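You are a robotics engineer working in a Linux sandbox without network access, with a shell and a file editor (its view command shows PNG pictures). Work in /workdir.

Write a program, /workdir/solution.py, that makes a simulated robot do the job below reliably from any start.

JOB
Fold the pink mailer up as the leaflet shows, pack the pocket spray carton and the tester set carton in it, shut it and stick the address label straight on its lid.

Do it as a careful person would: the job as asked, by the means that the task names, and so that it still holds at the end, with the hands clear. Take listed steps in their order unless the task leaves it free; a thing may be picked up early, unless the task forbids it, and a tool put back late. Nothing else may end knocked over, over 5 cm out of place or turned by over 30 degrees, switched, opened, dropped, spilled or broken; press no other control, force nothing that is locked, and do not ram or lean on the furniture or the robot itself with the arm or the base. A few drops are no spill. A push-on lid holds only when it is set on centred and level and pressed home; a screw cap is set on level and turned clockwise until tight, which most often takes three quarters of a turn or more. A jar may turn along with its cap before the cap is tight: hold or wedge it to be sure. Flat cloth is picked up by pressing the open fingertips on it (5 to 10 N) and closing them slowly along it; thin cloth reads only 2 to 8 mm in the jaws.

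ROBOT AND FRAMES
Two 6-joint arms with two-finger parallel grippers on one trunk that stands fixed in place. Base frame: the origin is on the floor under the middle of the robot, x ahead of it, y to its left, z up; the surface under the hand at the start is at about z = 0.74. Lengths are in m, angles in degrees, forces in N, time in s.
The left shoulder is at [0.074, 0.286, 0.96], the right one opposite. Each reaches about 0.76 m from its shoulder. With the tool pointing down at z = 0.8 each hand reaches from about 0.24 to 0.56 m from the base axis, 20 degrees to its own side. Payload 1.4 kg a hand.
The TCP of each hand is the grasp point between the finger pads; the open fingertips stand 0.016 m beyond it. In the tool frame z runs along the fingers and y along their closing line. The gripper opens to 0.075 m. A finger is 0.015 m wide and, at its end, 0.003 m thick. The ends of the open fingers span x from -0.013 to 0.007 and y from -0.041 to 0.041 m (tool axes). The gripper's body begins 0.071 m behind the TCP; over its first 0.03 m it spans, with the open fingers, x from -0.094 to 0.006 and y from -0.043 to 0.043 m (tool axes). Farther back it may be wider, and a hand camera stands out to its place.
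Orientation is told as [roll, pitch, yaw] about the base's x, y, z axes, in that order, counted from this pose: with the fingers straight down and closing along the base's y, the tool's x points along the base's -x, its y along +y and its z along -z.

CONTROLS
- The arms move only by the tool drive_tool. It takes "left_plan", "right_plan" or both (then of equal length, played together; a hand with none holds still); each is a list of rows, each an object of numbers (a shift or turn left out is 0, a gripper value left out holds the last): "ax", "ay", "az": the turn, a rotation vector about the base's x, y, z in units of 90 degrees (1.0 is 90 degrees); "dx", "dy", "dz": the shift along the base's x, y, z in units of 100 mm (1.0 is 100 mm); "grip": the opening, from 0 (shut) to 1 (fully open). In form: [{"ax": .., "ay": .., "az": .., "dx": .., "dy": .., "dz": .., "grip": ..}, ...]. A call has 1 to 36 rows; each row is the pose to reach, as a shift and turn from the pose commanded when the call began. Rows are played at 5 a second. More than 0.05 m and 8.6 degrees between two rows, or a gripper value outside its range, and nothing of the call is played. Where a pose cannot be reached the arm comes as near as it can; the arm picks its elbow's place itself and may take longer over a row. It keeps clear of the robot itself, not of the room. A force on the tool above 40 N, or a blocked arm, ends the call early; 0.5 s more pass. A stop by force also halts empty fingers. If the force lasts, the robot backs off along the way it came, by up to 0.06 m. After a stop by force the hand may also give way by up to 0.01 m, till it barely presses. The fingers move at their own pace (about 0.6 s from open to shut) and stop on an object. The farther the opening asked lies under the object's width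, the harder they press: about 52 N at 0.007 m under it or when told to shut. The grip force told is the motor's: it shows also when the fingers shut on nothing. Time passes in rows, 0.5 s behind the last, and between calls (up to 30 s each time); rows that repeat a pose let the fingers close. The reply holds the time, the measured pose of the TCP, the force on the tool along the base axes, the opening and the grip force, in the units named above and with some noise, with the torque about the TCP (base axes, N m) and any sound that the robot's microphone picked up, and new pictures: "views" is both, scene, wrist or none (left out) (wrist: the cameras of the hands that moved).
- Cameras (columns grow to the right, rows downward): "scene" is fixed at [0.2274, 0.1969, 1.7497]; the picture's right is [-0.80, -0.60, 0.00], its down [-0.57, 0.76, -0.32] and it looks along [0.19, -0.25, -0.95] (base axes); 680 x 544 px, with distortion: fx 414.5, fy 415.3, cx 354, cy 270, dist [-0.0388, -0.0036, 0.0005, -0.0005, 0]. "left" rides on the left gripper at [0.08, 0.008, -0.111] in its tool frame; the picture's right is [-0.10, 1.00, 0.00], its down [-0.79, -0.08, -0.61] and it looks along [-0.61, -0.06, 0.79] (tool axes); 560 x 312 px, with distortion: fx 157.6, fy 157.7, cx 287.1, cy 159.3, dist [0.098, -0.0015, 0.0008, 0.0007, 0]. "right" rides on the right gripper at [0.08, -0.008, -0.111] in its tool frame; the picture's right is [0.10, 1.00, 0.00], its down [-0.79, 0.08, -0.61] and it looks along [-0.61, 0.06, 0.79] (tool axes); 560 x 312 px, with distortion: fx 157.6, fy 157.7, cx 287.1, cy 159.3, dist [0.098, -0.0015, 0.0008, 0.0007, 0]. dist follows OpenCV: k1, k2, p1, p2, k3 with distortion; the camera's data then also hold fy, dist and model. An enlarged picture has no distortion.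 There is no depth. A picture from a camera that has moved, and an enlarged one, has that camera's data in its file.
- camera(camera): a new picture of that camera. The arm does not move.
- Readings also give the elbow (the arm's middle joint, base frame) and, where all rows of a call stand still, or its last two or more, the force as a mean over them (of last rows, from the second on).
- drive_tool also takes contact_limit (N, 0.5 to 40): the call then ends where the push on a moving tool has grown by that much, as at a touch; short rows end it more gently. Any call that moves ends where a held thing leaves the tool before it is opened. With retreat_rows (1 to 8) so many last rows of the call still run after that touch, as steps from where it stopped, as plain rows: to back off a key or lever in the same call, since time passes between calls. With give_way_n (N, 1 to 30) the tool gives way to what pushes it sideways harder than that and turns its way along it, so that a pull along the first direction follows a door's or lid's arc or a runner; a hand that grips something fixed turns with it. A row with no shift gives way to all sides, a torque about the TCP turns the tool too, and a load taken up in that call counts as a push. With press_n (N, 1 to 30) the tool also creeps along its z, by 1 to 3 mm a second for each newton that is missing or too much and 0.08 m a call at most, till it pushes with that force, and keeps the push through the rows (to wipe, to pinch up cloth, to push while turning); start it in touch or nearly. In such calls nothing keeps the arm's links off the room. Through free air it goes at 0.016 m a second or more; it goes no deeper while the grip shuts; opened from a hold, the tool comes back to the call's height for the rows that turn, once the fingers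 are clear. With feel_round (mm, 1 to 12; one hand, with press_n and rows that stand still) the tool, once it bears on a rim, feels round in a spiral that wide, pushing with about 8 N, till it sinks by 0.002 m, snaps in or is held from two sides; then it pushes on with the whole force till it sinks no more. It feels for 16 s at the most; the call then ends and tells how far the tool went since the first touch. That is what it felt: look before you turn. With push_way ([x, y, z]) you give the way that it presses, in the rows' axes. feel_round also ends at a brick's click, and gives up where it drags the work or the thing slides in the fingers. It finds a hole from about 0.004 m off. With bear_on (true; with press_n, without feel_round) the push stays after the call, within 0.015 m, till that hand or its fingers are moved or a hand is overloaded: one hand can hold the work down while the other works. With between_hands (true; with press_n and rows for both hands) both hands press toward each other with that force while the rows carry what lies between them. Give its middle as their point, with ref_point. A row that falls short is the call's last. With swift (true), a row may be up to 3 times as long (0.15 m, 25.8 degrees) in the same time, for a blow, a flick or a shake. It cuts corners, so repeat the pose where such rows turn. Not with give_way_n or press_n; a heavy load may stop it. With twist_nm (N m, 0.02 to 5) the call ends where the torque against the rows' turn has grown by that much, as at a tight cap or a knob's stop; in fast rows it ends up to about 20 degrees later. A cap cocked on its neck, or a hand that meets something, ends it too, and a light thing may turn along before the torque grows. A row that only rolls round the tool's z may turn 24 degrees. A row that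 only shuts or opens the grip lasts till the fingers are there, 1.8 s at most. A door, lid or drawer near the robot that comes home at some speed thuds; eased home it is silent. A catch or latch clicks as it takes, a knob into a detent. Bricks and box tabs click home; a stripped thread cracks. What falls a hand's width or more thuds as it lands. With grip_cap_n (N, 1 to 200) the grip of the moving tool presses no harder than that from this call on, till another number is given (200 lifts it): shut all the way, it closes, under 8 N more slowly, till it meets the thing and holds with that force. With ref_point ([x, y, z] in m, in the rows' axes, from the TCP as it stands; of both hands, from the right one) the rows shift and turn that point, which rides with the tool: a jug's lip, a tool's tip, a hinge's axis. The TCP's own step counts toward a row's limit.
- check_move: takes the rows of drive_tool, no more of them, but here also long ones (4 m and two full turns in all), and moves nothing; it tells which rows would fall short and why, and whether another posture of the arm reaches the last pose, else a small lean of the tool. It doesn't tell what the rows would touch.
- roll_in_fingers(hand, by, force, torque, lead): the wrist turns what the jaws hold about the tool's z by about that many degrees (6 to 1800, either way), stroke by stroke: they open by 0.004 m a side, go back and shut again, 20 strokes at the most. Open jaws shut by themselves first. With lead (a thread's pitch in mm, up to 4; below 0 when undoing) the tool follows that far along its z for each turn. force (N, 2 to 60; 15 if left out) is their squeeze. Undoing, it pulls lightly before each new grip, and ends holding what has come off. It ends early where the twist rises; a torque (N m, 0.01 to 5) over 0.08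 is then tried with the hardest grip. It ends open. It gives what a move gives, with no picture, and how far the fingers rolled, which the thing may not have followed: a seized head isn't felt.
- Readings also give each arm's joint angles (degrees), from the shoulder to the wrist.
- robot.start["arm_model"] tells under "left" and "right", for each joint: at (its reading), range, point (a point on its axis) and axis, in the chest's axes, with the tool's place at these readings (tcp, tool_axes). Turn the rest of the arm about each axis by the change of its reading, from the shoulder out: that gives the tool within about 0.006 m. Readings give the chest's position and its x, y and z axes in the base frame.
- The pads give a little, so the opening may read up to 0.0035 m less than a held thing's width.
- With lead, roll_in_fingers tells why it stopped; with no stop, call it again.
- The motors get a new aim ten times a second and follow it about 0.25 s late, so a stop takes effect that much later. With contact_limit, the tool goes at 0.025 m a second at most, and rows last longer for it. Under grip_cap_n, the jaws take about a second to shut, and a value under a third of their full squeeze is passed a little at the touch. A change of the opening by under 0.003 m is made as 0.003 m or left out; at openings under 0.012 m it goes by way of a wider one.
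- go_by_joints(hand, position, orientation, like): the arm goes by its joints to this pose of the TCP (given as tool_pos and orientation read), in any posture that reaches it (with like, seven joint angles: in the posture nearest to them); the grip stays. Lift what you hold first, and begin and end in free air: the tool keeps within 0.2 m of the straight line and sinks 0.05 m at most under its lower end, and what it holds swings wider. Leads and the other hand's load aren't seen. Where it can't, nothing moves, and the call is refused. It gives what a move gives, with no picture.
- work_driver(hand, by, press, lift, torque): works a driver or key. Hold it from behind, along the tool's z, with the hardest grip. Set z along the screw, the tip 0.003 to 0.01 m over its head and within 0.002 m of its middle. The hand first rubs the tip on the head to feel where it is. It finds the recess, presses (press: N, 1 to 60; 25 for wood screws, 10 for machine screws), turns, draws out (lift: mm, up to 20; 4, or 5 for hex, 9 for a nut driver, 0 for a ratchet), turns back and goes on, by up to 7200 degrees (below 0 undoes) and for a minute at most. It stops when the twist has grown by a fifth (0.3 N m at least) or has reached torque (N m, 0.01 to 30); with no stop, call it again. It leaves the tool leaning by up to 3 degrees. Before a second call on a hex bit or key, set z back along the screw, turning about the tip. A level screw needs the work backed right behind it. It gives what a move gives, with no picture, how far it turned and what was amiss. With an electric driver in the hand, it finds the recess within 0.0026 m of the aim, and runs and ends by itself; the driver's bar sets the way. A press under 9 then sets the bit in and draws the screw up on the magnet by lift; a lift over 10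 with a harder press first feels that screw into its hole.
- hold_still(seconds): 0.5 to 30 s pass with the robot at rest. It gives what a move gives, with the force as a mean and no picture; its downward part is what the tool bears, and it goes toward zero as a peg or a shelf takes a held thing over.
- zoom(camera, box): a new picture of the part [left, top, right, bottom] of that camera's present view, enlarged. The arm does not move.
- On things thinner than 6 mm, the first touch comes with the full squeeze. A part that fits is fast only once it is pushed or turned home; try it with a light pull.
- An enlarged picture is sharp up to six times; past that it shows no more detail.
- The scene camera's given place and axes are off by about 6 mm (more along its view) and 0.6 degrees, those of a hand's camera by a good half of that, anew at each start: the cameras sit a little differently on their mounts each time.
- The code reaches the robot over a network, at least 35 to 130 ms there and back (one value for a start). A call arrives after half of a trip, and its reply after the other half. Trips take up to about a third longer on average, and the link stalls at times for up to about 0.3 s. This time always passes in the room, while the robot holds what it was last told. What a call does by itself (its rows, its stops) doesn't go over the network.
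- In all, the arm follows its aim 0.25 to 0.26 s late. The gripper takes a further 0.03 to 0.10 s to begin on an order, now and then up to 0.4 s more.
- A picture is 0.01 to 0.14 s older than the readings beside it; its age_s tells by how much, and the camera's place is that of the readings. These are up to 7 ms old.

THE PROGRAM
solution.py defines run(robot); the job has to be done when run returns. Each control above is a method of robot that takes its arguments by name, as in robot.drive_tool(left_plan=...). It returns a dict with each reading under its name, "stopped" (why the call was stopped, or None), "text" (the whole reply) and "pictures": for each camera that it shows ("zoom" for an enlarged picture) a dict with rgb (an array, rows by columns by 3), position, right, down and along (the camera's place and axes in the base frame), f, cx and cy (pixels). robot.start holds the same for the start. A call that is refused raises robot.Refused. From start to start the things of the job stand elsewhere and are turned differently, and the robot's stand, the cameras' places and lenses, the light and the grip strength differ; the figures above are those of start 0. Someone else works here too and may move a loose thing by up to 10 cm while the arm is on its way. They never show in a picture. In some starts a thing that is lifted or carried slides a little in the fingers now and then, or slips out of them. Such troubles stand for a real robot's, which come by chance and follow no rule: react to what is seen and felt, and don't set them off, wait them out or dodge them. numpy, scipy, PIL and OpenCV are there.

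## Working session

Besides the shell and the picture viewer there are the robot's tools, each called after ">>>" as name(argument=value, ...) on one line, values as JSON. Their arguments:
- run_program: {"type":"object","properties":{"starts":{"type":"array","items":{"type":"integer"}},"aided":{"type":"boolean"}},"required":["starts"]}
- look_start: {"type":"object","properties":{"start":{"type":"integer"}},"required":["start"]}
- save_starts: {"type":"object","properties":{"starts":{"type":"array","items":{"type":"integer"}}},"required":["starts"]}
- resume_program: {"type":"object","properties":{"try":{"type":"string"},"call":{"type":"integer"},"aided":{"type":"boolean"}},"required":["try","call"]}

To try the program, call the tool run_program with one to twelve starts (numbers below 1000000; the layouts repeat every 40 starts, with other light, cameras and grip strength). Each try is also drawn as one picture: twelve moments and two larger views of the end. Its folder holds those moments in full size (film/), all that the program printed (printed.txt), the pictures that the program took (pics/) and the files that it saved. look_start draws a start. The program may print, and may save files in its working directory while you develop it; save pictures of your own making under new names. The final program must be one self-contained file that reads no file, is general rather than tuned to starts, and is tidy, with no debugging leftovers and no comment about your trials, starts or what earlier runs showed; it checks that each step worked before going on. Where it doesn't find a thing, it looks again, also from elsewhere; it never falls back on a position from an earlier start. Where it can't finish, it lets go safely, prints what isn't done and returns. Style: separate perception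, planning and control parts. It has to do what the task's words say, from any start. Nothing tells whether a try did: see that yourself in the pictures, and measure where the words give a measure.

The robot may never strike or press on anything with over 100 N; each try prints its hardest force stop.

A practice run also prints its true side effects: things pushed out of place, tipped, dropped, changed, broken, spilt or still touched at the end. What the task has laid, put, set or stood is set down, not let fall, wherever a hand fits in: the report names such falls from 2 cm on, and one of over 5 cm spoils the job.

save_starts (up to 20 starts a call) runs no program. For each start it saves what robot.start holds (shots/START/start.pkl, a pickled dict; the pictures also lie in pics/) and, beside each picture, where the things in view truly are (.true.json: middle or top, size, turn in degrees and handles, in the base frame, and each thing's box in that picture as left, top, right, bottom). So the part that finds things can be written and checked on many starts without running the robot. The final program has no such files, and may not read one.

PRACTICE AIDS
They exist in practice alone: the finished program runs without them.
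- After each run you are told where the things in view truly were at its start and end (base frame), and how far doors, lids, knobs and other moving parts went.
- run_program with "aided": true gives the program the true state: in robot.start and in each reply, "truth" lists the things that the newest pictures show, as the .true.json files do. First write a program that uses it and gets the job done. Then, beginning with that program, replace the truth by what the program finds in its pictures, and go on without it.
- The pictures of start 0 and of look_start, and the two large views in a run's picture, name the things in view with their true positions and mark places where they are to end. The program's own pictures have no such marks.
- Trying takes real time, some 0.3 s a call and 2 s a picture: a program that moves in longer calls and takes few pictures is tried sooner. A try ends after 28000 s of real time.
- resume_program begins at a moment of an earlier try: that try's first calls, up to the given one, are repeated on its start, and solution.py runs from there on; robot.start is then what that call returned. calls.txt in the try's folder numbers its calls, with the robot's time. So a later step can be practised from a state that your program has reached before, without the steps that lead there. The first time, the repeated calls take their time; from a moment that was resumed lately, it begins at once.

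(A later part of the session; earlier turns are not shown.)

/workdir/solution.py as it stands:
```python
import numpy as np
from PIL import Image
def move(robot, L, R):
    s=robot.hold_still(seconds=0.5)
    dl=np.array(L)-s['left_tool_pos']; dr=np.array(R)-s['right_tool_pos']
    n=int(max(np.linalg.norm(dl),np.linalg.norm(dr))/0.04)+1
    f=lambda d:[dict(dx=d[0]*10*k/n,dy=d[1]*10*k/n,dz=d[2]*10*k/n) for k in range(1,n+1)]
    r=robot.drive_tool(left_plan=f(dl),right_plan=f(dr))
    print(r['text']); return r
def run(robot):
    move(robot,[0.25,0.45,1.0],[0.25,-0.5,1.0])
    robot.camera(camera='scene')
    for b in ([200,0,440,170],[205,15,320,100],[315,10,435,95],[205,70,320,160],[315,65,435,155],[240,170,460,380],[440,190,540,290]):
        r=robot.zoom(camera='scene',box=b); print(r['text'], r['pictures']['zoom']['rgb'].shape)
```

View /tmp/a.png

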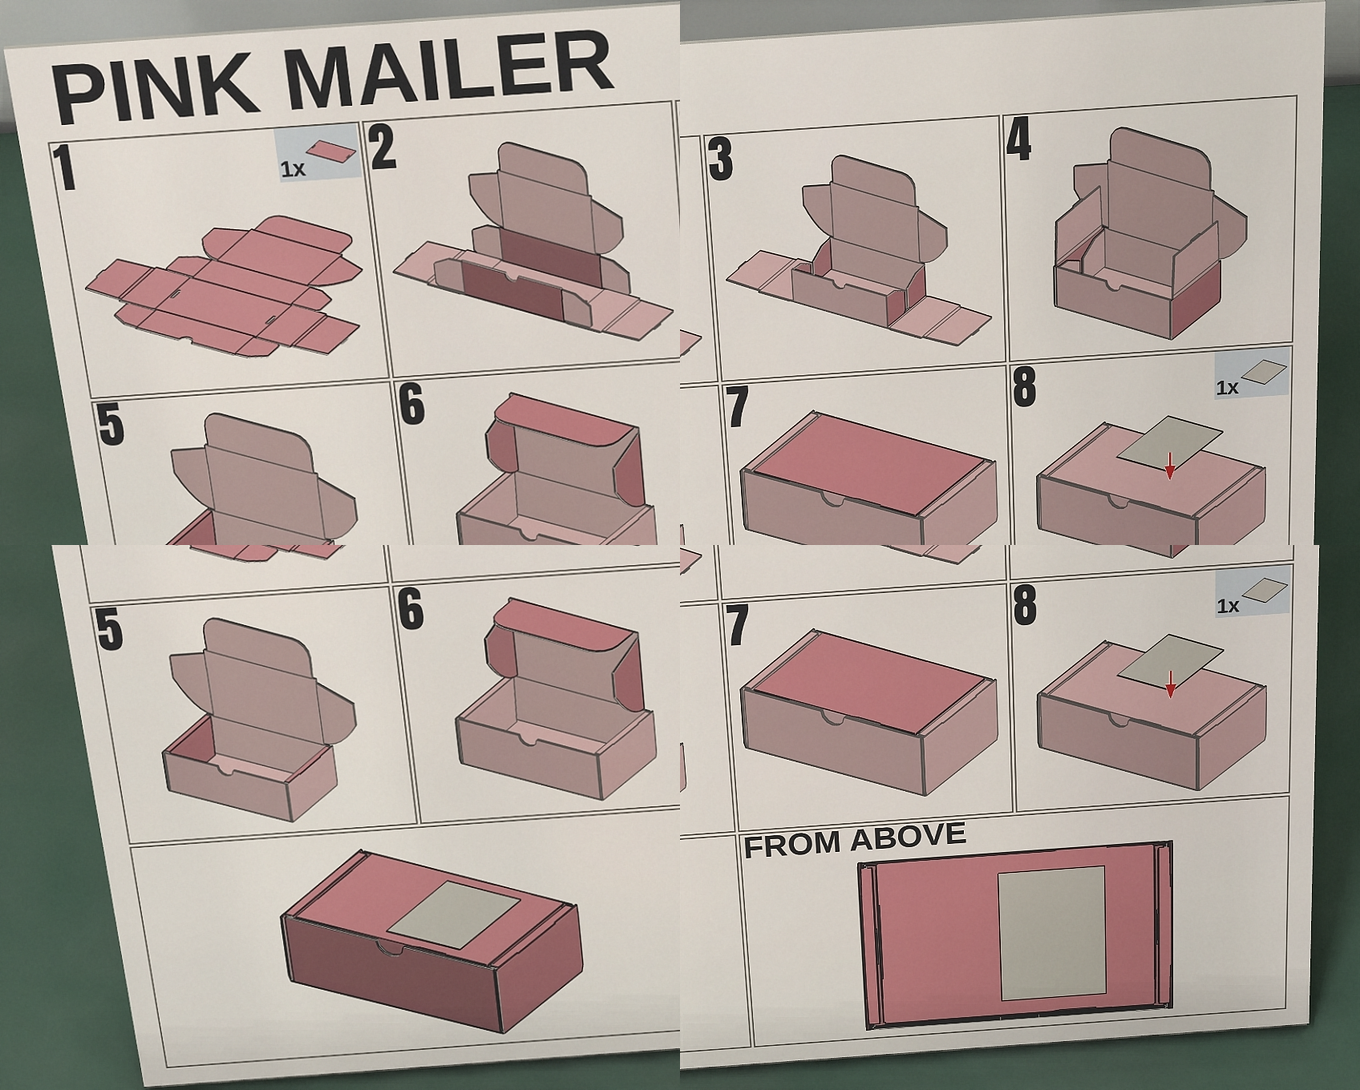

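View /tmp/b.png

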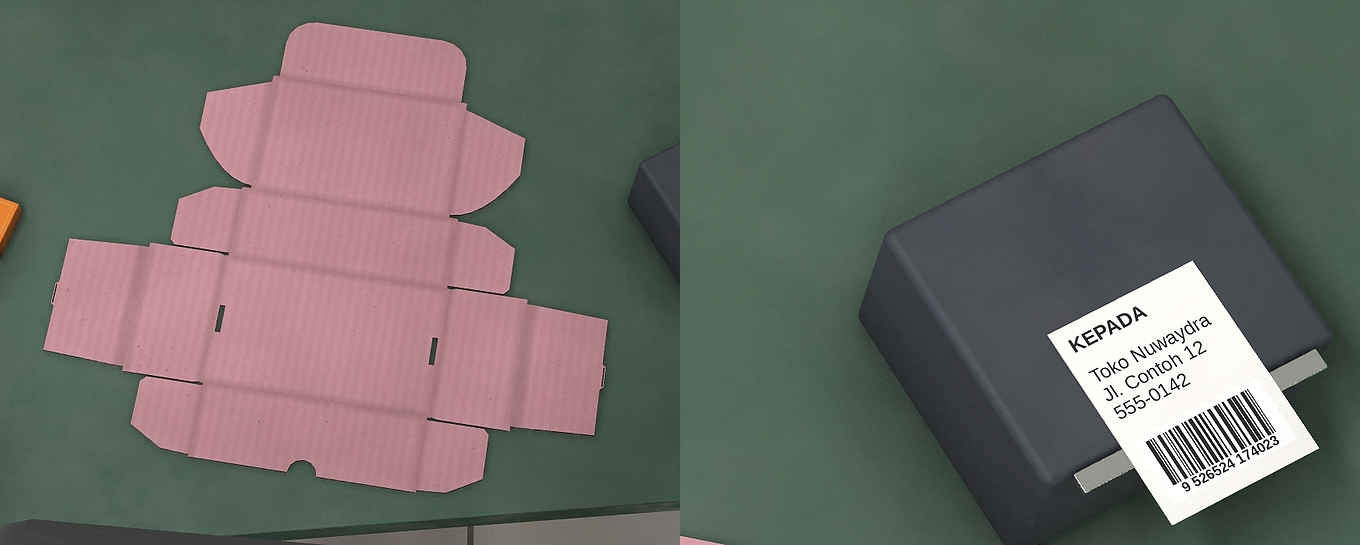

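```bash
cd /workdir; python3 -c "
import importlib
for m in ['numpy','scipy','cv2','PIL','matplotlib','numba','sklearn']:
    try: print(m, importlib.import_module(m).__version__)
    except Exception as e: print(m,'no')
"; which gcc g++ cc; cat > /tmp/g.py <<'E'
import json,numpy as np,collections
D=collections.defaultdict(lambda:collections.defaultdict(list))
for i in range(20):
    T={}
    for c in ['scene','left','right']:
        for t in json.load(open(f'shots/{i}/pics/000_{c}.true.json'))['things']: T[t['name']]=t
    m=T['pink mailer'];c=np.array(m['centre']);a=np.radians(m['yaw'])
    R=np.array([[np.cos(a),-np.sin(a),0],[np.sin(a),np.cos(a),0],[0,0,1]])
    for n,t in T.items():
        if n.startswith('pink'):
            for k in ['centre','pivot','top']:
                if k in t: D[n][k].append(R.T@(np.array(t[k])-c))
            if 'handles' in t: D[n]['handles'].append(R.T@(np.array(t['handles'][0])-c))
            if 'axis' in t: D[n]['axis'].append(R.T@np.array(t['axis'])/1000)
            if 'shut_open' in t: D[n]['so'].append(np.array(t['shut_open'])/1000)
np.set_printoptions(precision=1,suppress=True)
for n in sorted(D):
    print(n,{k:(len(v),np.mean(v,0)*1000) for k,v in D[n].items()})
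E
python3 /tmp/g.py
```

```text
numpy 2.3.5
scipy 1.16.1
cv2 4.12.0
PIL 12.3.0
matplotlib no
numba no
sklearn no
pink mailer {'centre': (20, array([0., 0., 0.]))}
pink mailer back wall {'centre': (17, array([ 0. , 80.7,  0. ])), 'pivot': (17, array([ 0.2, 51.3,  0. ])), 'axis': (17, array([ 1., -0.,  0.])), 'so': (17, array([90.,  0.]))}
pink mailer front wall {'centre': (18, array([  0.2, -80.2,   0. ])), 'pivot': (18, array([  0. , -51.3,   0. ])), 'axis': (18, array([-1., -0.,  0.])), 'so': (18, array([90.,  0.]))}
pink mailer inside {'top': (20, array([-0. ,  3.9,  1.1]))}
pink mailer left back ear {'centre': (9, array([-106.5,   78.9,    0. ])), 'pivot': (9, array([-84.1,  81.2,   0. ])), 'handles': (9, array([-123.4,   75.2,    0. ])), 'axis': (9, array([0., 1., 0.])), 'so': (9, array([90.,  0.]))}
pink mailer left front ear {'centre': (16, array([-106.4,  -79.2,    0. ])), 'pivot': (16, array([-84.2, -81.3,   0. ])), 'handles': (16, array([-123.2,  -75.3,    0. ])), 'axis': (16, array([-0.,  1.,  0.])), 'so': (16, array([90.,  0.]))}
pink mailer left inner wall {'centre': (11, array([-179.9,   -0.3,    0. ])), 'pivot': (11, array([-151.4,   -0.1,    0. ])), 'handles': (11, array([-201. ,   -0.2,    0. ])), 'axis': (11, array([-0.,  1.,  0.])), 'so': (11, array([90.,  0.]))}
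pink mailer left lid wing {'centre': (8, array([-98.5, 160.3,   0. ])), 'pivot': (8, array([-77.1, 158.3,   0. ])), 'handles': (8, array([-119. ,  170.4,    0. ])), 'axis': (8, array([0., 1., 0.])), 'so': (8, array([90.,  0.]))}
pink mailer left outer wall {'centre': (17, array([-116.4,   -0.2,    0. ])), 'pivot': (17, array([-86.9,  -0.2,   0. ])), 'axis': (17, array([0., 1., 0.])), 'so': (17, array([90.,  0.]))}
pink mailer left wall top {'centre': (16, array([-148.6,   -0.3,    0. ])), 'pivot': (16, array([-145.4,   -0.3,    0. ])), 'axis': (16, array([-0.,  1.,  0.])), 'so': (16, array([90.,  0.]))}
pink mailer lid {'centre': (9, array([  0.1, 159.7,   0. ])), 'pivot': (9, array([ -0. , 109.7,   0. ])), 'axis': (9, array([ 1., -0.,  0.])), 'so': (9, array([90.,  0.]))}
pink mailer right back ear {'centre': (14, array([106.5,  78.9,   0. ])), 'pivot': (14, array([84.1, 81.1,  0. ])), 'handles': (14, array([123.4,  75.1,   0. ])), 'axis': (14, array([ 0., -1.,  0.])), 'so': (14, array([90.,  0.]))}
pink mailer right front ear {'centre': (14, array([106.7, -78.8,   0. ])), 'pivot': (14, array([ 84.5, -81. ,   0. ])), 'handles': (14, array([123.6, -75. ,   0. ])), 'axis': (14, array([ 0., -1.,  0.])), 'so': (14, array([90.,  0.]))}
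pink mailer right inner wall {'centre': (14, array([179.9,   0.1,   0. ])), 'pivot': (14, array([151.4,   0.2,   0. ])), 'handles': (14, array([201.2,   0.1,   0. ])), 'axis': (14, array([ 0., -1.,  0.])), 'so': (14, array([90.,  0.]))}
pink mailer right lid wing {'centre': (10, array([ 98.7, 160.3,   0. ])), 'pivot': (10, array([ 77.3, 158.4,   0. ])), 'handles': (10, array([119.2, 170.6,   0. ])), 'axis': (10, array([ 0., -1.,  0.])), 'so': (10, array([90.,  0.]))}
pink mailer right outer wall {'centre': (15, array([116.6,  -0.1,   0. ])), 'pivot': (15, array([87.2,  0.1,  0. ])), 'axis': (15, array([ 0., -1.,  0.])), 'so': (15, array([90.,  0.]))}
pink mailer right wall top {'centre': (16, array([148.8,  -0. ,   0. ])), 'pivot': (16, array([145.7,   0. ,   0. ])), 'axis': (16, array([ 0., -1.,  0.])), 'so': (16, array([90.,  0.]))}
pink mailer tuck flap {'centre': (8, array([ -0.2, 235.4,   0. ])), 'pivot': (8, array([  0.1, 209.4,   0. ])), 'handles': (8, array([  0. , 253.6,   0. ])), 'axis': (8, array([ 1., -0.,  0.])), 'so': (8, array([90.,  0.]))}which: no gcc in (/usr/local/sbin:/usr/local/bin:/usr/sbin:/usr/bin:/sbin:/bin)
which: no g++ in (/usr/local/sbin:/usr/local/bin:/usr/sbin:/usr/bin:/sbin:/bin)
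which: no cc in (/usr/local/sbin:/usr/local/bin:/usr/sbin:/usr/bin:/sbin:/bin)
```

```bash
mkdir -p /workdir/dev; cd /workdir; cat > dev/rect.py <<'E'
import json,numpy as np,cv2
from scipy.optimize import least_squares
cam=json.load(open('runs/002_start8/pics/009_zoom.json')); im=cv2.imread('runs/002_start8/pics/009_zoom.png')
print(cam)
def proj(P):
    d=P-np.array(cam['position']); z=d@cam['along']
    return np.stack([cam['cx']+cam['f']*(d@cam['right'])/z,cam['cy']+cam.get('fy',cam['f'])*(d@cam['down'])/z],-1)
a=np.radians(-104);R=np.array([[np.cos(a),-np.sin(a),0],[np.sin(a),np.cos(a),0],[0,0,1]])
s=3
u,v=np.meshgrid(np.arange(-230*s,230*s)/s,np.arange(290*s,-130*s,-1)/s)
P=np.stack([u,v,0*u],-1)/1000@R.T+[0.373,-0.042,0.7415]
p=proj(P).astype(np.float32)
o=cv2.remap(im,p[...,0],p[...,1],cv2.INTER_CUBIC)
cv2.imwrite('/tmp/rect.png',o)
lab=cv2.cvtColor(o,cv2.COLOR_BGR2LAB).astype(float)
m=((lab[...,1]>136)&(lab[...,2]<150)).astype(np.uint8)
cs,h=cv2.findContours(m,cv2.RETR_CCOMP,cv2.CHAIN_APPROX_NONE)
for c in sorted(cs,key=lambda c:-len(c))[:3]:
    q=cv2.approxPolyDP(c,2.0,True)[:,0]
    print([(round(x/s-230,1),round(290-y/s,1)) for x,y in q.tolist()])
E
python3 dev/rect.py
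```

```text
{'position': [-0.1094, -0.0357, 2.0796], 'right': [-0.0795, -0.9968, 0.0], 'down': [-0.9242, 0.0738, -0.3747], 'along': [0.3735, -0.0298, -0.9271], 'f': 1880.1, 'cx': 350.2, 'cy': 259.6, 'age_s': 0.07}
[(-46.0, 262.0), (-53.0, 257.7), (-58.7, 249.3), (-60.0, 242.3), (-59.7, 212.7), (-61.0, 211.0), (-64.7, 210.0), (-65.3, 205.3), (-68.7, 203.3), (-112.0, 188.0), (-114.0, 186.7), (-114.3, 185.0), (-114.0, 155.3), (-106.3, 143.0), (-97.7, 132.0), (-88.7, 123.3), (-81.7, 118.3), (-72.7, 114.3), (-66.7, 113.7), (-65.3, 111.7), (-69.7, 111.0), (-72.7, 108.3), (-93.0, 107.0), (-117.7, 92.3), (-118.0, 62.3), (-117.7, 58.7), (-113.7, 54.3), (-114.3, 53.3), (-131.7, 52.7), (-134.7, 48.7), (-177.7, 47.0), (-194.7, 45.3), (-194.7, 10.7), (-196.7, 8.0), (-196.7, -7.7), (-194.7, -10.3), (-194.3, -45.0), (-193.3, -46.0), (-133.7, -48.7), (-132.0, -52.3), (-114.0, -52.3), (-112.7, -53.3), (-117.3, -58.3), (-117.3, -91.3), (-113.7, -94.3), (-92.3, -106.3), (-72.3, -107.7), (-68.7, -109.7), (2.0, -109.3), (3.3, -108.3), (4.3, -104.3), (8.0, -100.3), (14.7, -98.3), (20.3, -100.3), (23.0, -103.0), (25.0, -108.3), (26.3, -109.3), (97.3, -109.3), (101.0, -107.0), (120.0, -105.7), (144.0, -92.3), (145.3, -90.7), (145.3, -57.7), (140.7, -52.7), (133.0, -53.0), (132.0, -52.0), (159.3, -51.7), (161.7, -47.7), (221.3, -44.7), (222.3, -43.3), (222.0, -12.7), (222.3, -9.3), (224.3, -6.0), (224.0, 9.7), (222.0, 12.3), (221.7, 46.7), (209.3, 48.0), (162.0, 49.7), (158.3, 53.7), (136.3, 54.0), (136.3, 55.0), (141.0, 55.0), (145.0, 59.3), (144.7, 93.3), (120.3, 107.7), (100.0, 109.0), (96.3, 111.7), (93.0, 111.7), (91.7, 112.7), (93.0, 114.0), (99.7, 115.0), (105.7, 117.3), (116.0, 124.3), (127.0, 135.7), (135.7, 147.7), (140.7, 156.7), (140.3, 187.7), (139.0, 188.7), (92.0, 205.3), (91.0,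 210.3), (87.0, 211.7), (86.0, 213.3), (86.0, 242.7), (84.3, 250.3), (80.0, 257.0), (73.0, 262.0), (64.0, 264.0), (-38.7, 263.7)]
[(94.7, 12.0), (96.7, 11.7), (97.7, 10.3), (98.0, -4.3), (97.7, -9.0), (96.7, -10.0), (94.3, -10.0), (93.0, -8.0), (93.3, 11.0)]
[(-68.7, 11.3), (-67.0, 11.3), (-65.7, 9.7), (-65.7, -9.0), (-67.3, -10.7), (-69.7, -10.0), (-70.3, -6.0), (-70.3, 9.3)]
```

View /tmp/rect.png

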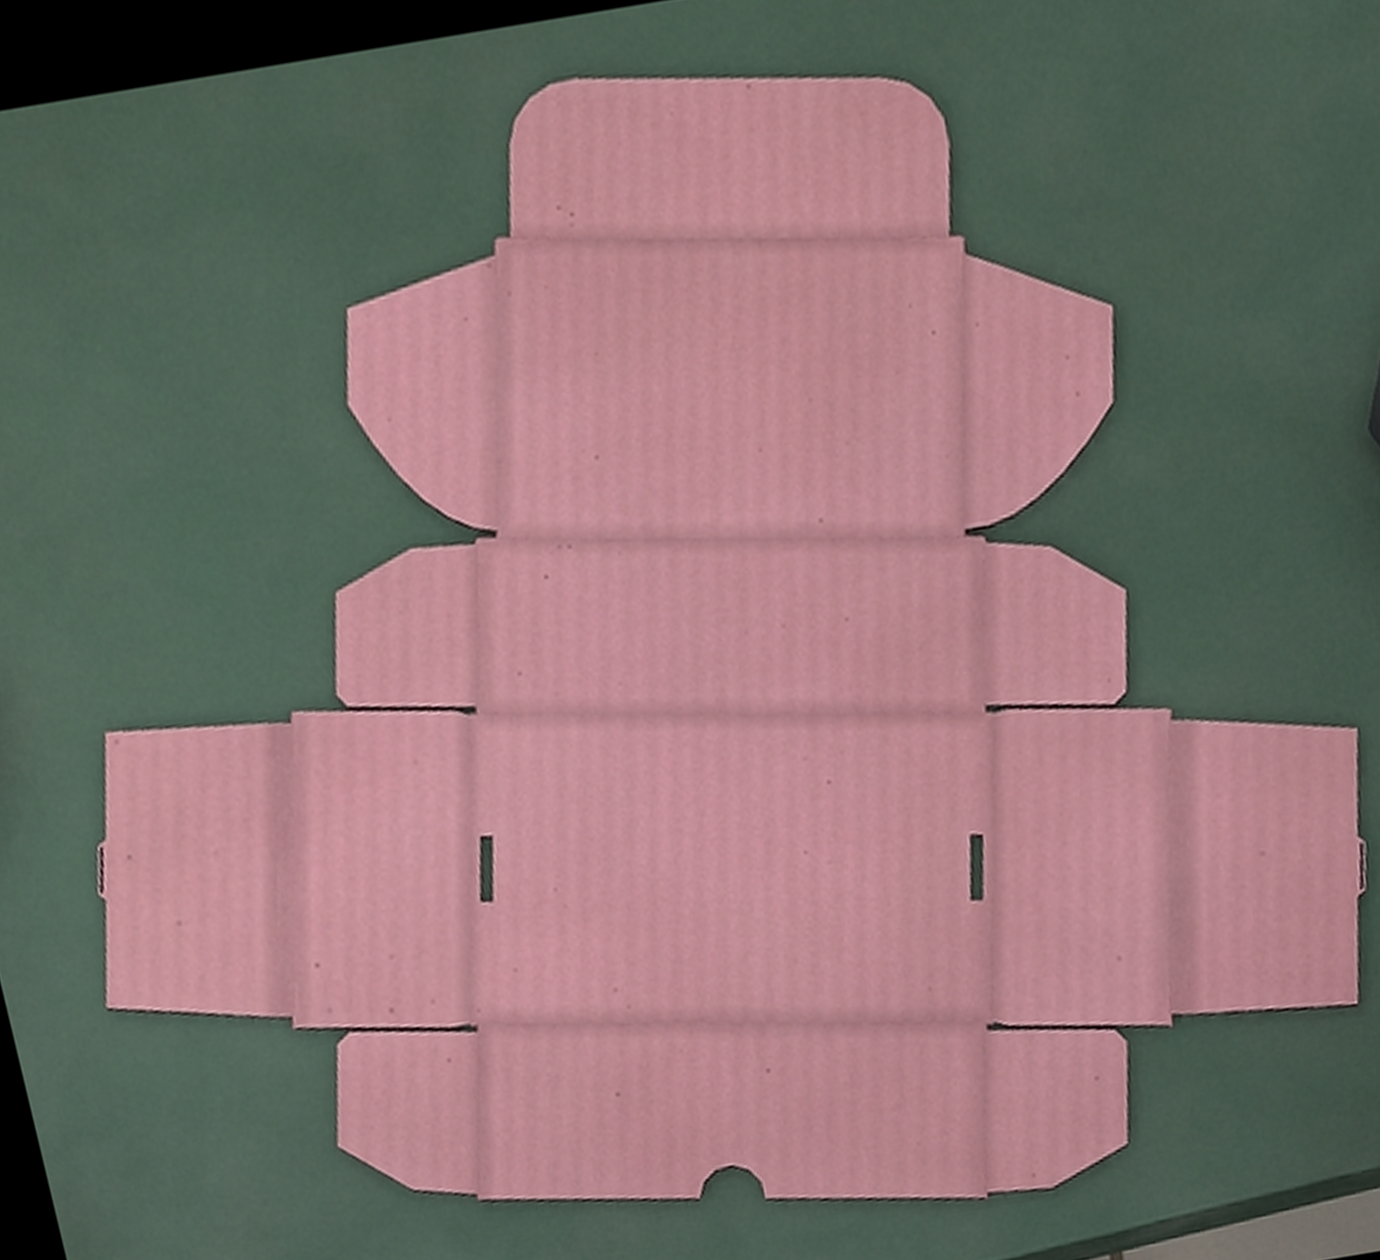

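```bash
cd /workdir; cat > dev/lib0.py <<'E'
import numpy as np, cv2, time, pickle
from scipy.spatial.transform import Rotation as Rot
np.set_printoptions(precision=4,suppress=True,linewidth=200)
R0=np.diag([-1.,1.,-1.])
def rpy(r,p,y): return Rot.from_euler('xyz',[r,p,y],degrees=True).as_matrix()@R0
def to_rpy(R): return Rot.from_matrix(R@R0.T).as_euler('xyz',degrees=True)
def rv(R): return Rot.from_matrix(R).as_rotvec()
def mat(v): return Rot.from_rotvec(v).as_matrix()
class Rig:
    def __init__(s,robot):
        s.robot=robot; s.log=[]; s.take(robot.start)
        s.cp={h:s.p[h].copy() for h in('left','right')}; s.cR={h:s.R[h].copy() for h in('left','right')}
        s.g={h:min(1,robot.start[h+'_finger_gap']/0.075) for h in s.cp}
    def take(s,r):
        s.last=r
        if 'left_tool_pos' in r or 'right_tool_pos' in r:
            if not hasattr(s,'p'): s.p={};s.R={};s.F={};s.q={}
            for h in('left','right'):
                if h+'_tool_pos' in r:
                    s.p[h]=np.array(r[h+'_tool_pos']); s.R[h]=rpy(*r[h+'_orientation']); s.F[h]=np.array(r[h+'_contact_force']); s.q[h]=np.array(r[h+'_joint angles'])
        return r
    def rows(s,h,way,step,ang):
        out=[]; p,R,g=s.cp[h],s.cR[h],s.g[h]
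        for (p1,R1,g1) in way:
            p1=p if p1 is None else np.array(p1,float); R1=R if R1 is None else R1; g1=g if g1 is None else g1
            w=rv(R1@R.T); n=max(1,int(np.ceil(max(np.linalg.norm(p1-p)/step,np.degrees(np.linalg.norm(w))/ang))))
            for k in range(1,n+1): out.append((p+(p1-p)*k/n,mat(w*k/n)@R,g+(g1-g)*k/n))
            p,R,g=p1,R1,g1
        return out
    def go(s,step=0.04,ang=8,**kw):
        plans={h:s.rows(h,kw.pop(h),step,ang) for h in('left','right') if h in kw}
        n=max(len(v) for v in plans.values())
        for v in plans.values(): v+= [v[-1]]*(n-len(v))
        for i in range(0,n,36):
            a={}
            for h,v in plans.items():
                a[h+'_plan']=[dict(zip(('dx','dy','dz','ax','ay','az','grip'),map(float,[*((p-s.cp[h])*10),*(rv(R@s.cR[h].T)/(np.pi/2)),g]))) for p,R,g in v[i:i+36]]
            r=s.take(s.robot.drive_tool(**a,**kw))
            for h,v in plans.items(): s.cp[h],s.cR[h],s.g[h]=v[i:i+36][-1]
            if r['stopped']:
                print('STOPPED',r['stopped'])
                for h in plans: s.cp[h],s.cR[h]=s.p[h].copy(),s.R[h].copy()
                break
        return r
    def show(s,tag=''):
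        for h in('left','right'): print(tag,h,'p',s.p[h],'err mm',((s.p[h]-s.cp[h])*1000).round(1),'rot err',np.degrees(rv(s.R[h]@s.cR[h].T)).round(1),'F',s.F[h],'gap',s.last.get(h+'_finger_gap'))
    def cam(s,c):
        r=s.robot.camera(camera=c); s.truth=r.get('truth'); return r['pictures'][c]
    def zoom(s,c,box):
        r=s.robot.zoom(camera=c,box=[int(b) for b in box]); s.truth=r.get('truth'); return r['pictures']['zoom']
def project(c,P):
    d=np.asarray(P,float)-c['position']; z=d@c['along']; x=d@c['right']/z; y=d@c['down']/z
    if c.get('dist') is not None:
        k1,k2,p1,p2,k3=c['dist']; r2=x*x+y*y; f=1+k1*r2+k2*r2*r2+k3*r2**3
        x,y=x*f+2*p1*x*y+p2*(r2+2*x*x),y*f+p1*(r2+2*y*y)+2*p2*x*y
    return np.stack([c['cx']+c['f']*x,c['cy']+c.get('fy',c['f'])*y],-1)
E
cat > dev/e1.py <<'E'
def run(robot):
    r=Rig(robot); t=time.time()
    r.go(left=[([0.35,0.06,0.88],rpy(0,0,0),1)],right=[([0.42,-0.14,0.80],rpy(0,0,0),1)]); r.show()
    print(r.last.keys())
    for yaw,g in((0,1),(0,0),(-45,0.5),(-90,1),(-90,0)):
        r.go(left=[(None,rpy(0,0,yaw),g)]); r.show()
        c=r.cam('right'); u,v=project(c,r.p['left']+[0,0,0.03]); print(u,v)
        r.zoom('right',[max(0,u-90),max(0,v-50),min(560,u+90),v+50])
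    print(r.robot.camera(camera='scene').keys())
    c=r.cam('scene'); u,v=project(c,r.p['left']); r.zoom('scene',[u-60,v-48,u+60,v+48])
    r.zoom('left',[200,100,380,200])
    r.go(left=[(None,None,1)])
    r.zoom('left',[200,100,380,200])
    print(r.truth)
E
cat dev/lib0.py dev/e1.py > solution.py
```

```text
(no output)
```

>>> run_program(starts=[8], aided=true)

```text
start 8: the program crashed; ended at 3 s after 4 calls; force stops 0; side effects: none; picture: runs/003_start8/film.png
truly, at the start (base frame, m): pink mailer middle [0.373, -0.042, 0.741], turned -104.0 degrees; pocket spray carton middle [0.312, 0.27, 0.749], turned -3.0 degrees; pink mailer inside top [0.377, -0.043, 0.742], turned -104.0 degrees; tester set carton middle [0.465, 0.223, 0.748], turned -25.0 degrees; address label middle [0.395, -0.377, 0.815], turned -66.0 degrees; pink mailer right front ear middle [0.271, -0.127, 0.741], turned to -0.0 degrees (shut 90.0, open 0.0); pink mailer right outer wall middle [0.345, -0.156, 0.741], turned to -0.0 degrees (shut 90.0, open 0.0); pink mailer right wall top middle [0.337, -0.187, 0.741], turned to -0.0 degrees (shut 90.0, open 0.0); pink mailer right inner wall middle [0.33, -0.217, 0.741], turned to -0.0 degrees (shut 90.0, open 0.0); pink mailer front wall middle [0.295, -0.023, 0.741], turned to 0.0 degrees (shut 90.0, open 0.0); pink mailer right back ear middle [0.424, -0.165, 0.741], turned to 0.0 degrees (shut 90.0, open 0.0); pink mailer back wall middle [0.451, -0.062, 0.741], turned to -0.0 degrees (shut 90.0, open 0.0); pink mailer left front ear middle [0.321, 0.08, 0.741], turned to -0.0 degrees (shut 90.0, open 0.0); pink mailer right lid wing middle [0.505, -0.176, 0.741], turned to 0.0 degrees (shut 90.0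, open 0.0); pink mailer left outer wall middle [0.4, 0.071, 0.741], turned to -0.0 degrees (shut 90.0, open 0.0); pink mailer left wall top middle [0.408, 0.102, 0.741], turned to -0.0 degrees (shut 90.0, open 0.0)
truly, at the end (base frame, m): pink mailer middle [0.373, -0.042, 0.741], turned -104.0 degrees; pocket spray carton middle [0.312, 0.27, 0.749], turned -3.0 degrees; pink mailer inside top [0.377, -0.043, 0.742], turned -104.0 degrees; tester set carton middle [0.465, 0.223, 0.748], turned -25.0 degrees; address label middle [0.395, -0.377, 0.815], turned -66.0 degrees; pink mailer right back ear middle [0.424, -0.165, 0.741], turned to 0.0 degrees (shut 90.0, open 0.0); pink mailer right outer wall middle [0.345, -0.156, 0.741], turned to -0.0 degrees (shut 90.0, open 0.0); pink mailer back wall middle [0.451, -0.062, 0.741], turned to -0.0 degrees (shut 90.0, open 0.0); pink mailer right lid wing middle [0.505, -0.176, 0.741], turned to 0.0 degrees (shut 90.0, open 0.0); pink mailer right wall top middle [0.337, -0.187, 0.741], turned to -0.0 degrees (shut 90.0, open 0.0); pink mailer right inner wall middle [0.33, -0.217, 0.741], turned to -0.0 degrees (shut 90.0, open 0.0); pink mailer lid middle [0.528, -0.08, 0.741], turned to -0.0 degrees (shut 90.0, open 0.0); pink mailer left front ear middle [0.321, 0.08, 0.741], turned to -0.0 degrees (shut 90.0, open 0.0); pink mailer left outer wall middle [0.4, 0.071, 0.741], turned to -0.0 degrees (shut 90.0, open 0.0); pink mailer left wall top middle [0.408, 0.102, 0.741], turned to -0.0 degrees (shut 90.0, open 0.0); pink mailer right front ear middle [0.271, -0.127, 0.741], turned to -0.0 degrees (shut 90.0, open 0.0)
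truly, parts that move: pink mailer right front ear turns from 90 (shut) to 0 (open) degrees: -0 at the start, -0 to -0 on the way, -0 at the end; pink mailer right outer wall turns from 90 (shut) to 0 (open) degrees: -0 at the start, -0 to -0 on the way, -0 at the end; pink mailer right wall top turns from 90 (shut) to 0 (open) degrees: -0 at the start, -0 to -0 on the way, -0 at the end; pink mailer right inner wall turns from 90 (shut) to 0 (open) degrees: -0 at the start, -0 to -0 on the way, -0 at the end; pink mailer front wall turns from 90 (shut) to 0 (open) degrees: 0 at the start, 0 to 0 on the way, 0 at the end; pink mailer right back ear turns from 90 (shut) to 0 (open) degrees: 0 at the start, 0 to 0 on the way, 0 at the end; pink mailer back wall turns from 90 (shut) to 0 (open) degrees: -0 at the start, -0 to -0 on the way, -0 at the end; pink mailer left front ear turns from 90 (shut) to 0 (open) degrees: -0 at the start, -0 to -0 on the way, -0 at the end
 left p [0.3498 0.059  0.8804] err mm [-0.2 -1.   0.4] rot err [ 0.  -0.  -0.1] F [-5.4  2.3 -0.4] gap 0.0751
 right p [ 0.4206 -0.1398  0.8009] err mm [0.6 0.2 0.9] rot err [ 0.1 -0.  -0.2] F [-3.  -0.6  0. ] gap 0.0751
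dict_keys(['stopped', 'text', 'time_s', 'left_tool_pos', 'left_orientation', 'left_contact_force', 'left_torque', 'left_finger_gap', 'left_grip_force', 'left_joint angles', 'left_elbow', 'right_tool_pos', 'right_orientation', 'right_contact_force', 'right_torque', 'right_finger_gap', 'right_grip_force', 'right_joint angles', 'right_elbow', "left joints allow a turn about the tool's z of", "right joints allow a turn about the tool's z of", 'chest position', 'chest axes', 'truth', 'pictures'])
 left p [0.3499 0.0588 0.8805] err mm [-0.1 -1.2  0.5] rot err [-0.1 -0.1 -0.1] F [-2.   2.3  0.4] gap 0.0751
 right p [ 0.4205 -0.1398  0.8011] err mm [0.5 0.2 1.1] rot err [ 0.1 -0.  -0.3] F [-1.4 -0.7  0.3] gap 0.0751
-12727.737400064332 -1276.812837668936
Traceback (most recent call last):
  File "solution.py", line 64, in run
    r.zoom('right',[max(0,u-90),max(0,v-50),min(560,u+90),v+50])
    ~~~~~~^^^^^^^^^^^^^^^^^^^^^^^^^^^^^^^^^^^^^^^^^^^^^^^^^^^^^^
  File "solution.py", line 50, in zoom
    r=s.robot.zoom(camera=c,box=[int(b) for b in box]); s.truth=r.get('truth'); return r['pictures']['zoom']
Refused: -12637 is not a number from 0 to 560
```

```bash
cd /workdir; ls runs/*/pics | tail -50
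```

```text
runs/002_start8/pics:
000_left.json
000_left.png
000_right.json
000_right.png
000_scene.json
000_scene.png
003_scene.json
003_scene.png
004_zoom.json
004_zoom.png
005_zoom.json
005_zoom.png
006_zoom.json
006_zoom.png
007_zoom.json
007_zoom.png
008_zoom.json
008_zoom.png
009_zoom.json
009_zoom.png
010_zoom.json
010_zoom.png

runs/003_start8/pics:
000_left.json
000_left.png
000_right.json
000_right.png
000_scene.json
000_scene.png
003_right.json
003_right.png
```

```bash
cd /workdir; cat > dev/e1.py <<'E'
def run(robot):
    r=Rig(robot); t=time.time()
    r.go(left=[([0.38,0.08,0.87],rpy(0,0,0),1)],right=[([0.38,-0.16,0.86],rpy(35,0,0),1)])
    for yaw,g in((0,1),(-90,1),(-90,0),(-45,0.5)):
        r.go(left=[(None,rpy(0,0,yaw),g)])
        c=r.cam('right'); u,v=project(c,r.p['left']+[0,0,0.03]); print(u,v)
        r.zoom('right',[max(0,u-70),max(0,v-60),min(560,u+70),v+60])
    r.go(left=[(None,None,0)])
    r.zoom('left',[200,100,380,200])
    r.go(left=[(None,None,1)])
    r.zoom('left',[200,100,380,200])
E
cat dev/lib0.py dev/e1.py > solution.py
```

```text
(no output)
```

>>> run_program(starts=[8], aided=true)

```text
start 8: the program ran to its end; ended at 12 s after 17 calls; force stops 0; side effects: none; picture: runs/004_start8/film.png
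truly, at the start (base frame, m): pink mailer middle [0.373, -0.042, 0.741], turned -104.0 degrees; pocket spray carton middle [0.312, 0.27, 0.749], turned -3.0 degrees; pink mailer inside top [0.377, -0.043, 0.742], turned -104.0 degrees; tester set carton middle [0.465, 0.223, 0.748], turned -25.0 degrees; address label middle [0.395, -0.377, 0.815], turned -66.0 degrees; pink mailer right front ear middle [0.271, -0.127, 0.741], turned to -0.0 degrees (shut 90.0, open 0.0); pink mailer right outer wall middle [0.345, -0.156, 0.741], turned to -0.0 degrees (shut 90.0, open 0.0); pink mailer right wall top middle [0.337, -0.187, 0.741], turned to -0.0 degrees (shut 90.0, open 0.0); pink mailer right inner wall middle [0.33, -0.217, 0.741], turned to -0.0 degrees (shut 90.0, open 0.0); pink mailer front wall middle [0.295, -0.023, 0.741], turned to 0.0 degrees (shut 90.0, open 0.0); pink mailer right back ear middle [0.424, -0.165, 0.741], turned to 0.0 degrees (shut 90.0, open 0.0); pink mailer back wall middle [0.451, -0.062, 0.741], turned to -0.0 degrees (shut 90.0, open 0.0); pink mailer left front ear middle [0.321, 0.08, 0.741], turned to -0.0 degrees (shut 90.0, open 0.0); pink mailer right lid wing middle [0.505, -0.176, 0.741], turned to 0.0 degrees (shut 90.0, open 0.0); pink mailer left outer wall middle [0.4, 0.071, 0.741], turned to -0.0 degrees (shut 90.0, open 0.0); pink mailer left wall top middle [0.408, 0.102, 0.741], turned to -0.0 degrees (shut 90.0, open 0.0)
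truly, at the end (base frame, m): pink mailer middle [0.373, -0.042, 0.741], turned -104.0 degrees; pocket spray carton middle [0.312, 0.27, 0.749], turned -3.0 degrees; pink mailer inside top [0.377, -0.043, 0.742], turned -104.0 degrees; tester set carton middle [0.465, 0.223, 0.748], turned -25.0 degrees; address label middle [0.395, -0.377, 0.815], turned -66.0 degrees; pink mailer right outer wall middle [0.345, -0.156, 0.741], turned to -0.0 degrees (shut 90.0, open 0.0); pink mailer right back ear middle [0.424, -0.165, 0.741], turned to 0.0 degrees (shut 90.0, open 0.0); pink mailer right wall top middle [0.337, -0.187, 0.741], turned to -0.0 degrees (shut 90.0, open 0.0); pink mailer left outer wall middle [0.4, 0.071, 0.741], turned to -0.0 degrees (shut 90.0, open 0.0); pink mailer left wall top middle [0.408, 0.102, 0.741], turned to -0.0 degrees (shut 90.0, open 0.0); pink mailer right inner wall middle [0.33, -0.217, 0.741], turned to -0.0 degrees (shut 90.0, open 0.0); pink mailer left inner wall middle [0.415, 0.132, 0.741], turned to -0.0 degrees (shut 90.0, open 0.0); pink mailer left front ear middle [0.321, 0.08, 0.741], turned to -0.0 degrees (shut 90.0, open 0.0); pink mailer right front ear middle [0.271, -0.127, 0.741], turned to -0.0 degrees (shut 90.0, open 0.0); pink mailer left back ear middle [0.475, 0.042, 0.741], turned to 0.0 degrees (shut 90.0, open 0.0); pink mailer back wall middle [0.451, -0.062, 0.741], turned to -0.0 degrees (shut 90.0, open 0.0)
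truly, parts that move: pink mailer right front ear turns from 90 (shut) to 0 (open) degrees: -0 at the start, -0 to -0 on the way, -0 at the end; pink mailer right outer wall turns from 90 (shut) to 0 (open) degrees: -0 at the start, -0 to -0 on the way, -0 at the end; pink mailer right wall top turns from 90 (shut) to 0 (open) degrees: -0 at the start, -0 to -0 on the way, -0 at the end; pink mailer right inner wall turns from 90 (shut) to 0 (open) degrees: -0 at the start, -0 to -0 on the way, -0 at the end; pink mailer front wall turns from 90 (shut) to 0 (open) degrees: 0 at the start, 0 to 0 on the way, 0 at the end; pink mailer right back ear turns from 90 (shut) to 0 (open) degrees: 0 at the start, 0 to 0 on the way, 0 at the end; pink mailer back wall turns from 90 (shut) to 0 (open) degrees: -0 at the start, -0 to -0 on the way, -0 at the end; pink mailer left front ear turns from 90 (shut) to 0 (open) degrees: -0 at the start, -0 to -0 on the way, -0 at the end
448.92941614281733 120.54711737288056
447.54987401549226 120.33010343177105
447.64581879594346 120.14557503909941
449.3035577531127 120.95283025640309
```

```bash
cd /workdir; cat > dev/mont.py <<'E'
import sys,glob
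from PIL import Image,ImageDraw
cols=int(sys.argv[1]); W=int(sys.argv[2]); fs=sys.argv[3:]
ims=[Image.open(f).convert('RGB') for f in fs]
ims=[i.resize((W,int(i.height*W/i.width)),Image.LANCZOS) for i in ims]
rows=[ims[i:i+cols] for i in range(0,len(ims),cols)]
M=Image.new('RGB',(W*cols,sum(max(i.height for i in r) for r in rows)));y=0;k=0
for r in rows:
    for j,i in enumerate(r):
        M.paste(i,(j*W,y)); ImageDraw.Draw(M).text((j*W+3,y+3),fs[k].split('/')[-1][:-4],fill=(255,255,0)); k+=1
    y+=max(i.height for i in r)
M.save('/tmp/m.png'); print(M.size)
E
python3 dev/mont.py 3 560 runs/004*/pics/*zoom.png
```

```text
(1680, 624)
```

View /tmp/m.png

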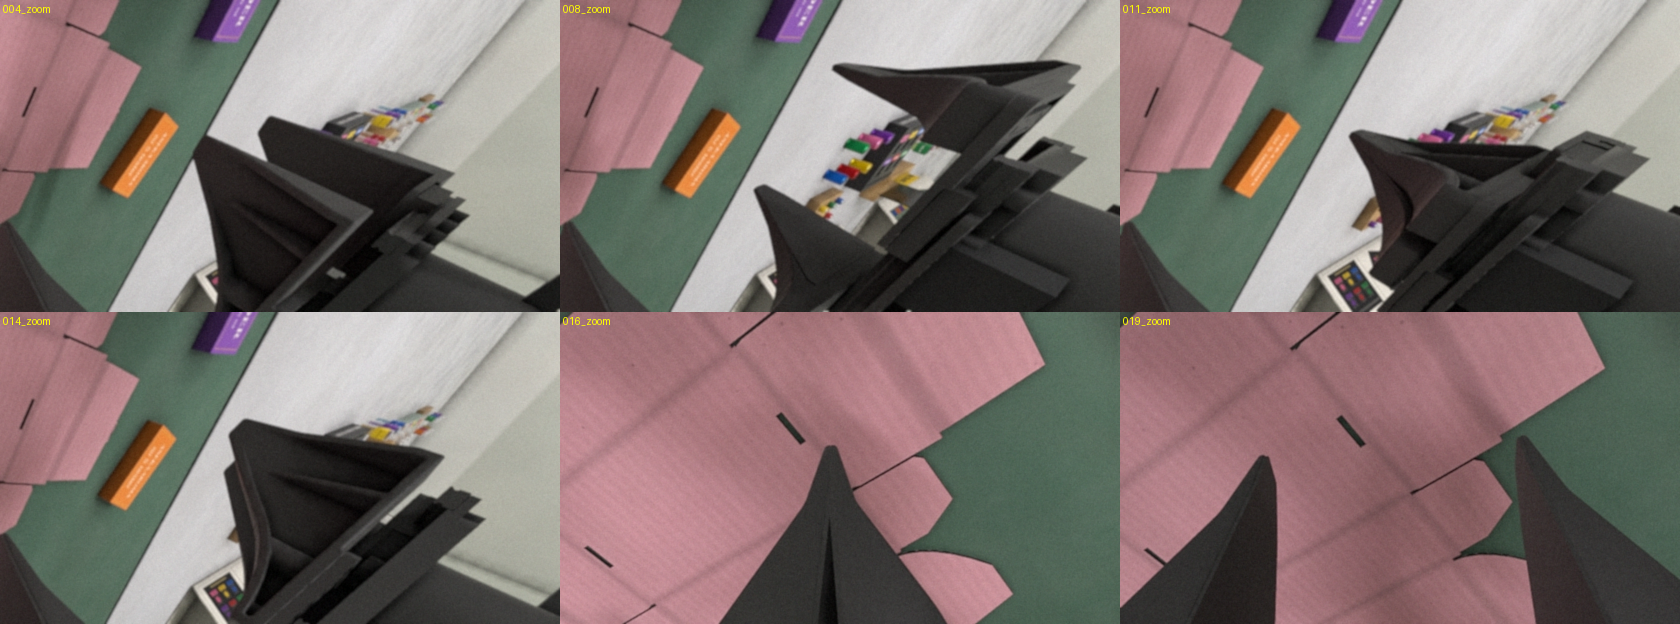

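```bash
cd /workdir; cat > dev/e1.py <<'E'
def run(robot):
    r=Rig(robot); t=time.time()
    r.go(left=[([0.40,0.30,1.0],rpy(0,0,0),1)],right=[([0.25,-0.45,1.0],rpy(0,0,0),1)])
    c=r.cam('scene'); P=np.array([0.62,0.42,1.05]); v=(P-c['position']); v/=np.linalg.norm(v)
    z=np.array([1,0.3,0.]); z-=v*(z@v); z/=np.linalg.norm(z)
    out=[]
    for x,g in ((v,1),(v,0),(np.cross(z,v),0),(np.cross(z,v),1)):
        R=np.stack([x,np.cross(z,x),z],1)
        r.go(left=[(P,R,g)]); r.go(left=[(P,R,g)]);r.show()
        u,w=project(c,P-z*0.09)
        out.append((r.zoom('scene',[max(0,u-65),max(0,w-62),u+65,w+62]),r.p['left'],r.R['left']))
    pickle.dump(out,open('fing.pkl','wb'))
E
cat dev/lib0.py dev/e1.py > solution.py
```

```text
(no output)
```

>>> run_program(starts=[8])

```text
start 8: the program ran to its end; ended at 14 s after 14 calls; force stops 0; side effects: none; picture: runs/005_start8/film.png
truly, at the start (base frame, m): pink mailer middle [0.373, -0.042, 0.741], turned -104.0 degrees; pocket spray carton middle [0.312, 0.27, 0.749], turned -3.0 degrees; pink mailer inside top [0.377, -0.043, 0.742], turned -104.0 degrees; tester set carton middle [0.465, 0.223, 0.748], turned -25.0 degrees; address label middle [0.395, -0.377, 0.815], turned -66.0 degrees; pink mailer right front ear middle [0.271, -0.127, 0.741], turned to -0.0 degrees (shut 90.0, open 0.0); pink mailer right outer wall middle [0.345, -0.156, 0.741], turned to -0.0 degrees (shut 90.0, open 0.0); pink mailer right wall top middle [0.337, -0.187, 0.741], turned to -0.0 degrees (shut 90.0, open 0.0); pink mailer right inner wall middle [0.33, -0.217, 0.741], turned to -0.0 degrees (shut 90.0, open 0.0); pink mailer front wall middle [0.295, -0.023, 0.741], turned to 0.0 degrees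 (shut 90.0, open 0.0); pink mailer right back ear middle [0.424, -0.165, 0.741], turned to 0.0 degrees (shut 90.0, open 0.0); pink mailer back wall middle [0.451, -0.062, 0.741], turned to -0.0 degrees (shut 90.0, open 0.0); pink mailer left front ear middle [0.321, 0.08, 0.741], turned to -0.0 degrees (shut 90.0, open 0.0); pink mailer right lid wing middle [0.505, -0.176, 0.741], turned to 0.0 degrees (shut 90.0, open 0.0); pink mailer left outer wall middle [0.4, 0.071, 0.741], turned to -0.0 degrees (shut 90.0, open 0.0); pink mailer left wall top middle [0.408, 0.102, 0.741], turned to -0.0 degrees (shut 90.0, open 0.0)
truly, at the end (base frame, m): pink mailer middle [0.373, -0.042, 0.741], turned -104.0 degrees; pocket spray carton middle [0.312, 0.27, 0.749], turned -3.0 degrees; pink mailer inside top [0.377, -0.043, 0.742], turned -104.0 degrees; tester set carton middle [0.465, 0.223, 0.748], turned -25.0 degrees; address label middle [0.395, -0.377, 0.815], turned -66.0 degrees; label feeder middle [0.435, -0.36, 0.777], turned -66.0 degrees; pink mailer right inner wall middle [0.33, -0.217, 0.741], turned to -0.0 degrees (shut 90.0, open 0.0); pink mailer right wall top middle [0.337, -0.187, 0.741], turned to -0.0 degrees (shut 90.0, open 0.0); pink mailer right outer wall middle [0.345, -0.156, 0.741], turned to -0.0 degrees (shut 90.0, open 0.0); pink mailer right front ear middle [0.271, -0.127, 0.741], turned to -0.0 degrees (shut 90.0, open 0.0); pink mailer right back ear middle [0.424, -0.165, 0.741], turned to 0.0 degrees (shut 90.0, open 0.0); pink mailer left inner wall middle [0.415, 0.132, 0.741], turned to -0.0 degrees (shut 90.0, open 0.0)
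truly, parts that move: pink mailer right front ear turns from 90 (shut) to 0 (open) degrees: -0 at the start, -0 to -0 on the way, -0 at the end; pink mailer right outer wall turns from 90 (shut) to 0 (open) degrees: -0 at the start, -0 to -0 on the way, -0 at the end; pink mailer right wall top turns from 90 (shut) to 0 (open) degrees: -0 at the start, -0 to -0 on the way, -0 at the end; pink mailer right inner wall turns from 90 (shut) to 0 (open) degrees: -0 at the start, -0 to -0 on the way, -0 at the end; pink mailer front wall turns from 90 (shut) to 0 (open) degrees: 0 at the start, 0 to 0 on the way, 0 at the end; pink mailer right back ear turns from 90 (shut) to 0 (open) degrees: 0 at the start, 0 to 0 on the way, 0 at the end; pink mailer back wall turns from 90 (shut) to 0 (open) degrees: -0 at the start, -0 to -0 on the way, -0 at the end; pink mailer left front ear turns from 90 (shut) to 0 (open) degrees: -0 at the start, -0 to -0 on the way, -0 at the end
 left p [0.5938 0.4063 1.0476] err mm [-26.2 -13.7  -2.4] rot err [-2.9 14.3  0.6] F [-1.1 -0.8  1.4] gap 0.0751
 right p [ 0.2485 -0.4505  0.9991] err mm [-1.5 -0.5 -0.9] rot err [-0.2  0.2 -0.3] F [-1.2  0.9 -0.5] gap 0.0751
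 left p [0.5941 0.4062 1.0455] err mm [-25.9 -13.8  -4.5] rot err [-2.9 14.4  0.5] F [-0.9 -0.1  0. ] gap 0.0
 right p [ 0.2485 -0.4505  0.9992] err mm [-1.5 -0.5 -0.8] rot err [-0.2  0.2 -0.3] F [-0.9  1.2 -1.2] gap 0.0751
 left p [0.595  0.4082 1.0478] err mm [-25.  -11.8  -2.2] rot err [-68.8   0.5 -34.7] F [-1.7  0.1  0.7] gap 0.0
 right p [ 0.2486 -0.4505  0.9992] err mm [-1.4 -0.5 -0.8] rot err [-0.2  0.2 -0.2] F [-1.1  1.4 -0.9] gap 0.0751
 left p [0.5954 0.4077 1.0467] err mm [-24.6 -12.3  -3.3] rot err [-68.9   0.6 -34.6] F [-1.1  0.7  0.3] gap 0.0748
 right p [ 0.2486 -0.4505  0.9992] err mm [-1.4 -0.5 -0.8] rot err [-0.2  0.2 -0.2] F [-0.6  0.5 -0.9] gap 0.0751
```

```bash
cd /workdir; cat > /tmp/f.py <<'E'
import glob
exec(open('dev/lib0.py').read())
out=pickle.load(open(glob.glob('runs/005*/fing.pkl')[0],'rb'))
ims=[]
for k,(c,p,R) in enumerate(out):
    s=3
    a,z=np.meshgrid(np.arange(-120*s,120*s)/s,np.arange(-190*s,40*s)/s)
    ax=R[:,1] if k<2 else R[:,0]
    P=p+a[...,None]/1000*ax+z[...,None]/1000*R[:,2]
    q=project(c,P).astype(np.float32)
    o=cv2.remap(c['rgb'],q[...,0],q[...,1],cv2.INTER_CUBIC)
    o=(255*(o/255.)**0.6).astype(np.uint8)
    for i in range(-120,120,20):
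        cv2.line(o,((i+120)*s,0),((i+120)*s,999),(255,0,0) if i==0 else (255,255,0),1); cv2.putText(o,str(i),((i+120)*s,680),0,0.4,(0,0,255))
    for i in range(-180,40,20):
        cv2.line(o,(0,(i+190)*s),(999,(i+190)*s),(255,0,0) if i==0 else (255,255,0),1); cv2.putText(o,str(i),(0,(i+190)*s),0,0.4,(0,0,255))
    ims.append(o)
cv2.imwrite('/tmp/m.png',np.vstack([np.hstack(ims[:2]),np.hstack(ims[2:])])[...,::-1])
E
python3 /tmp/f.py
```

```text
(no output)
```

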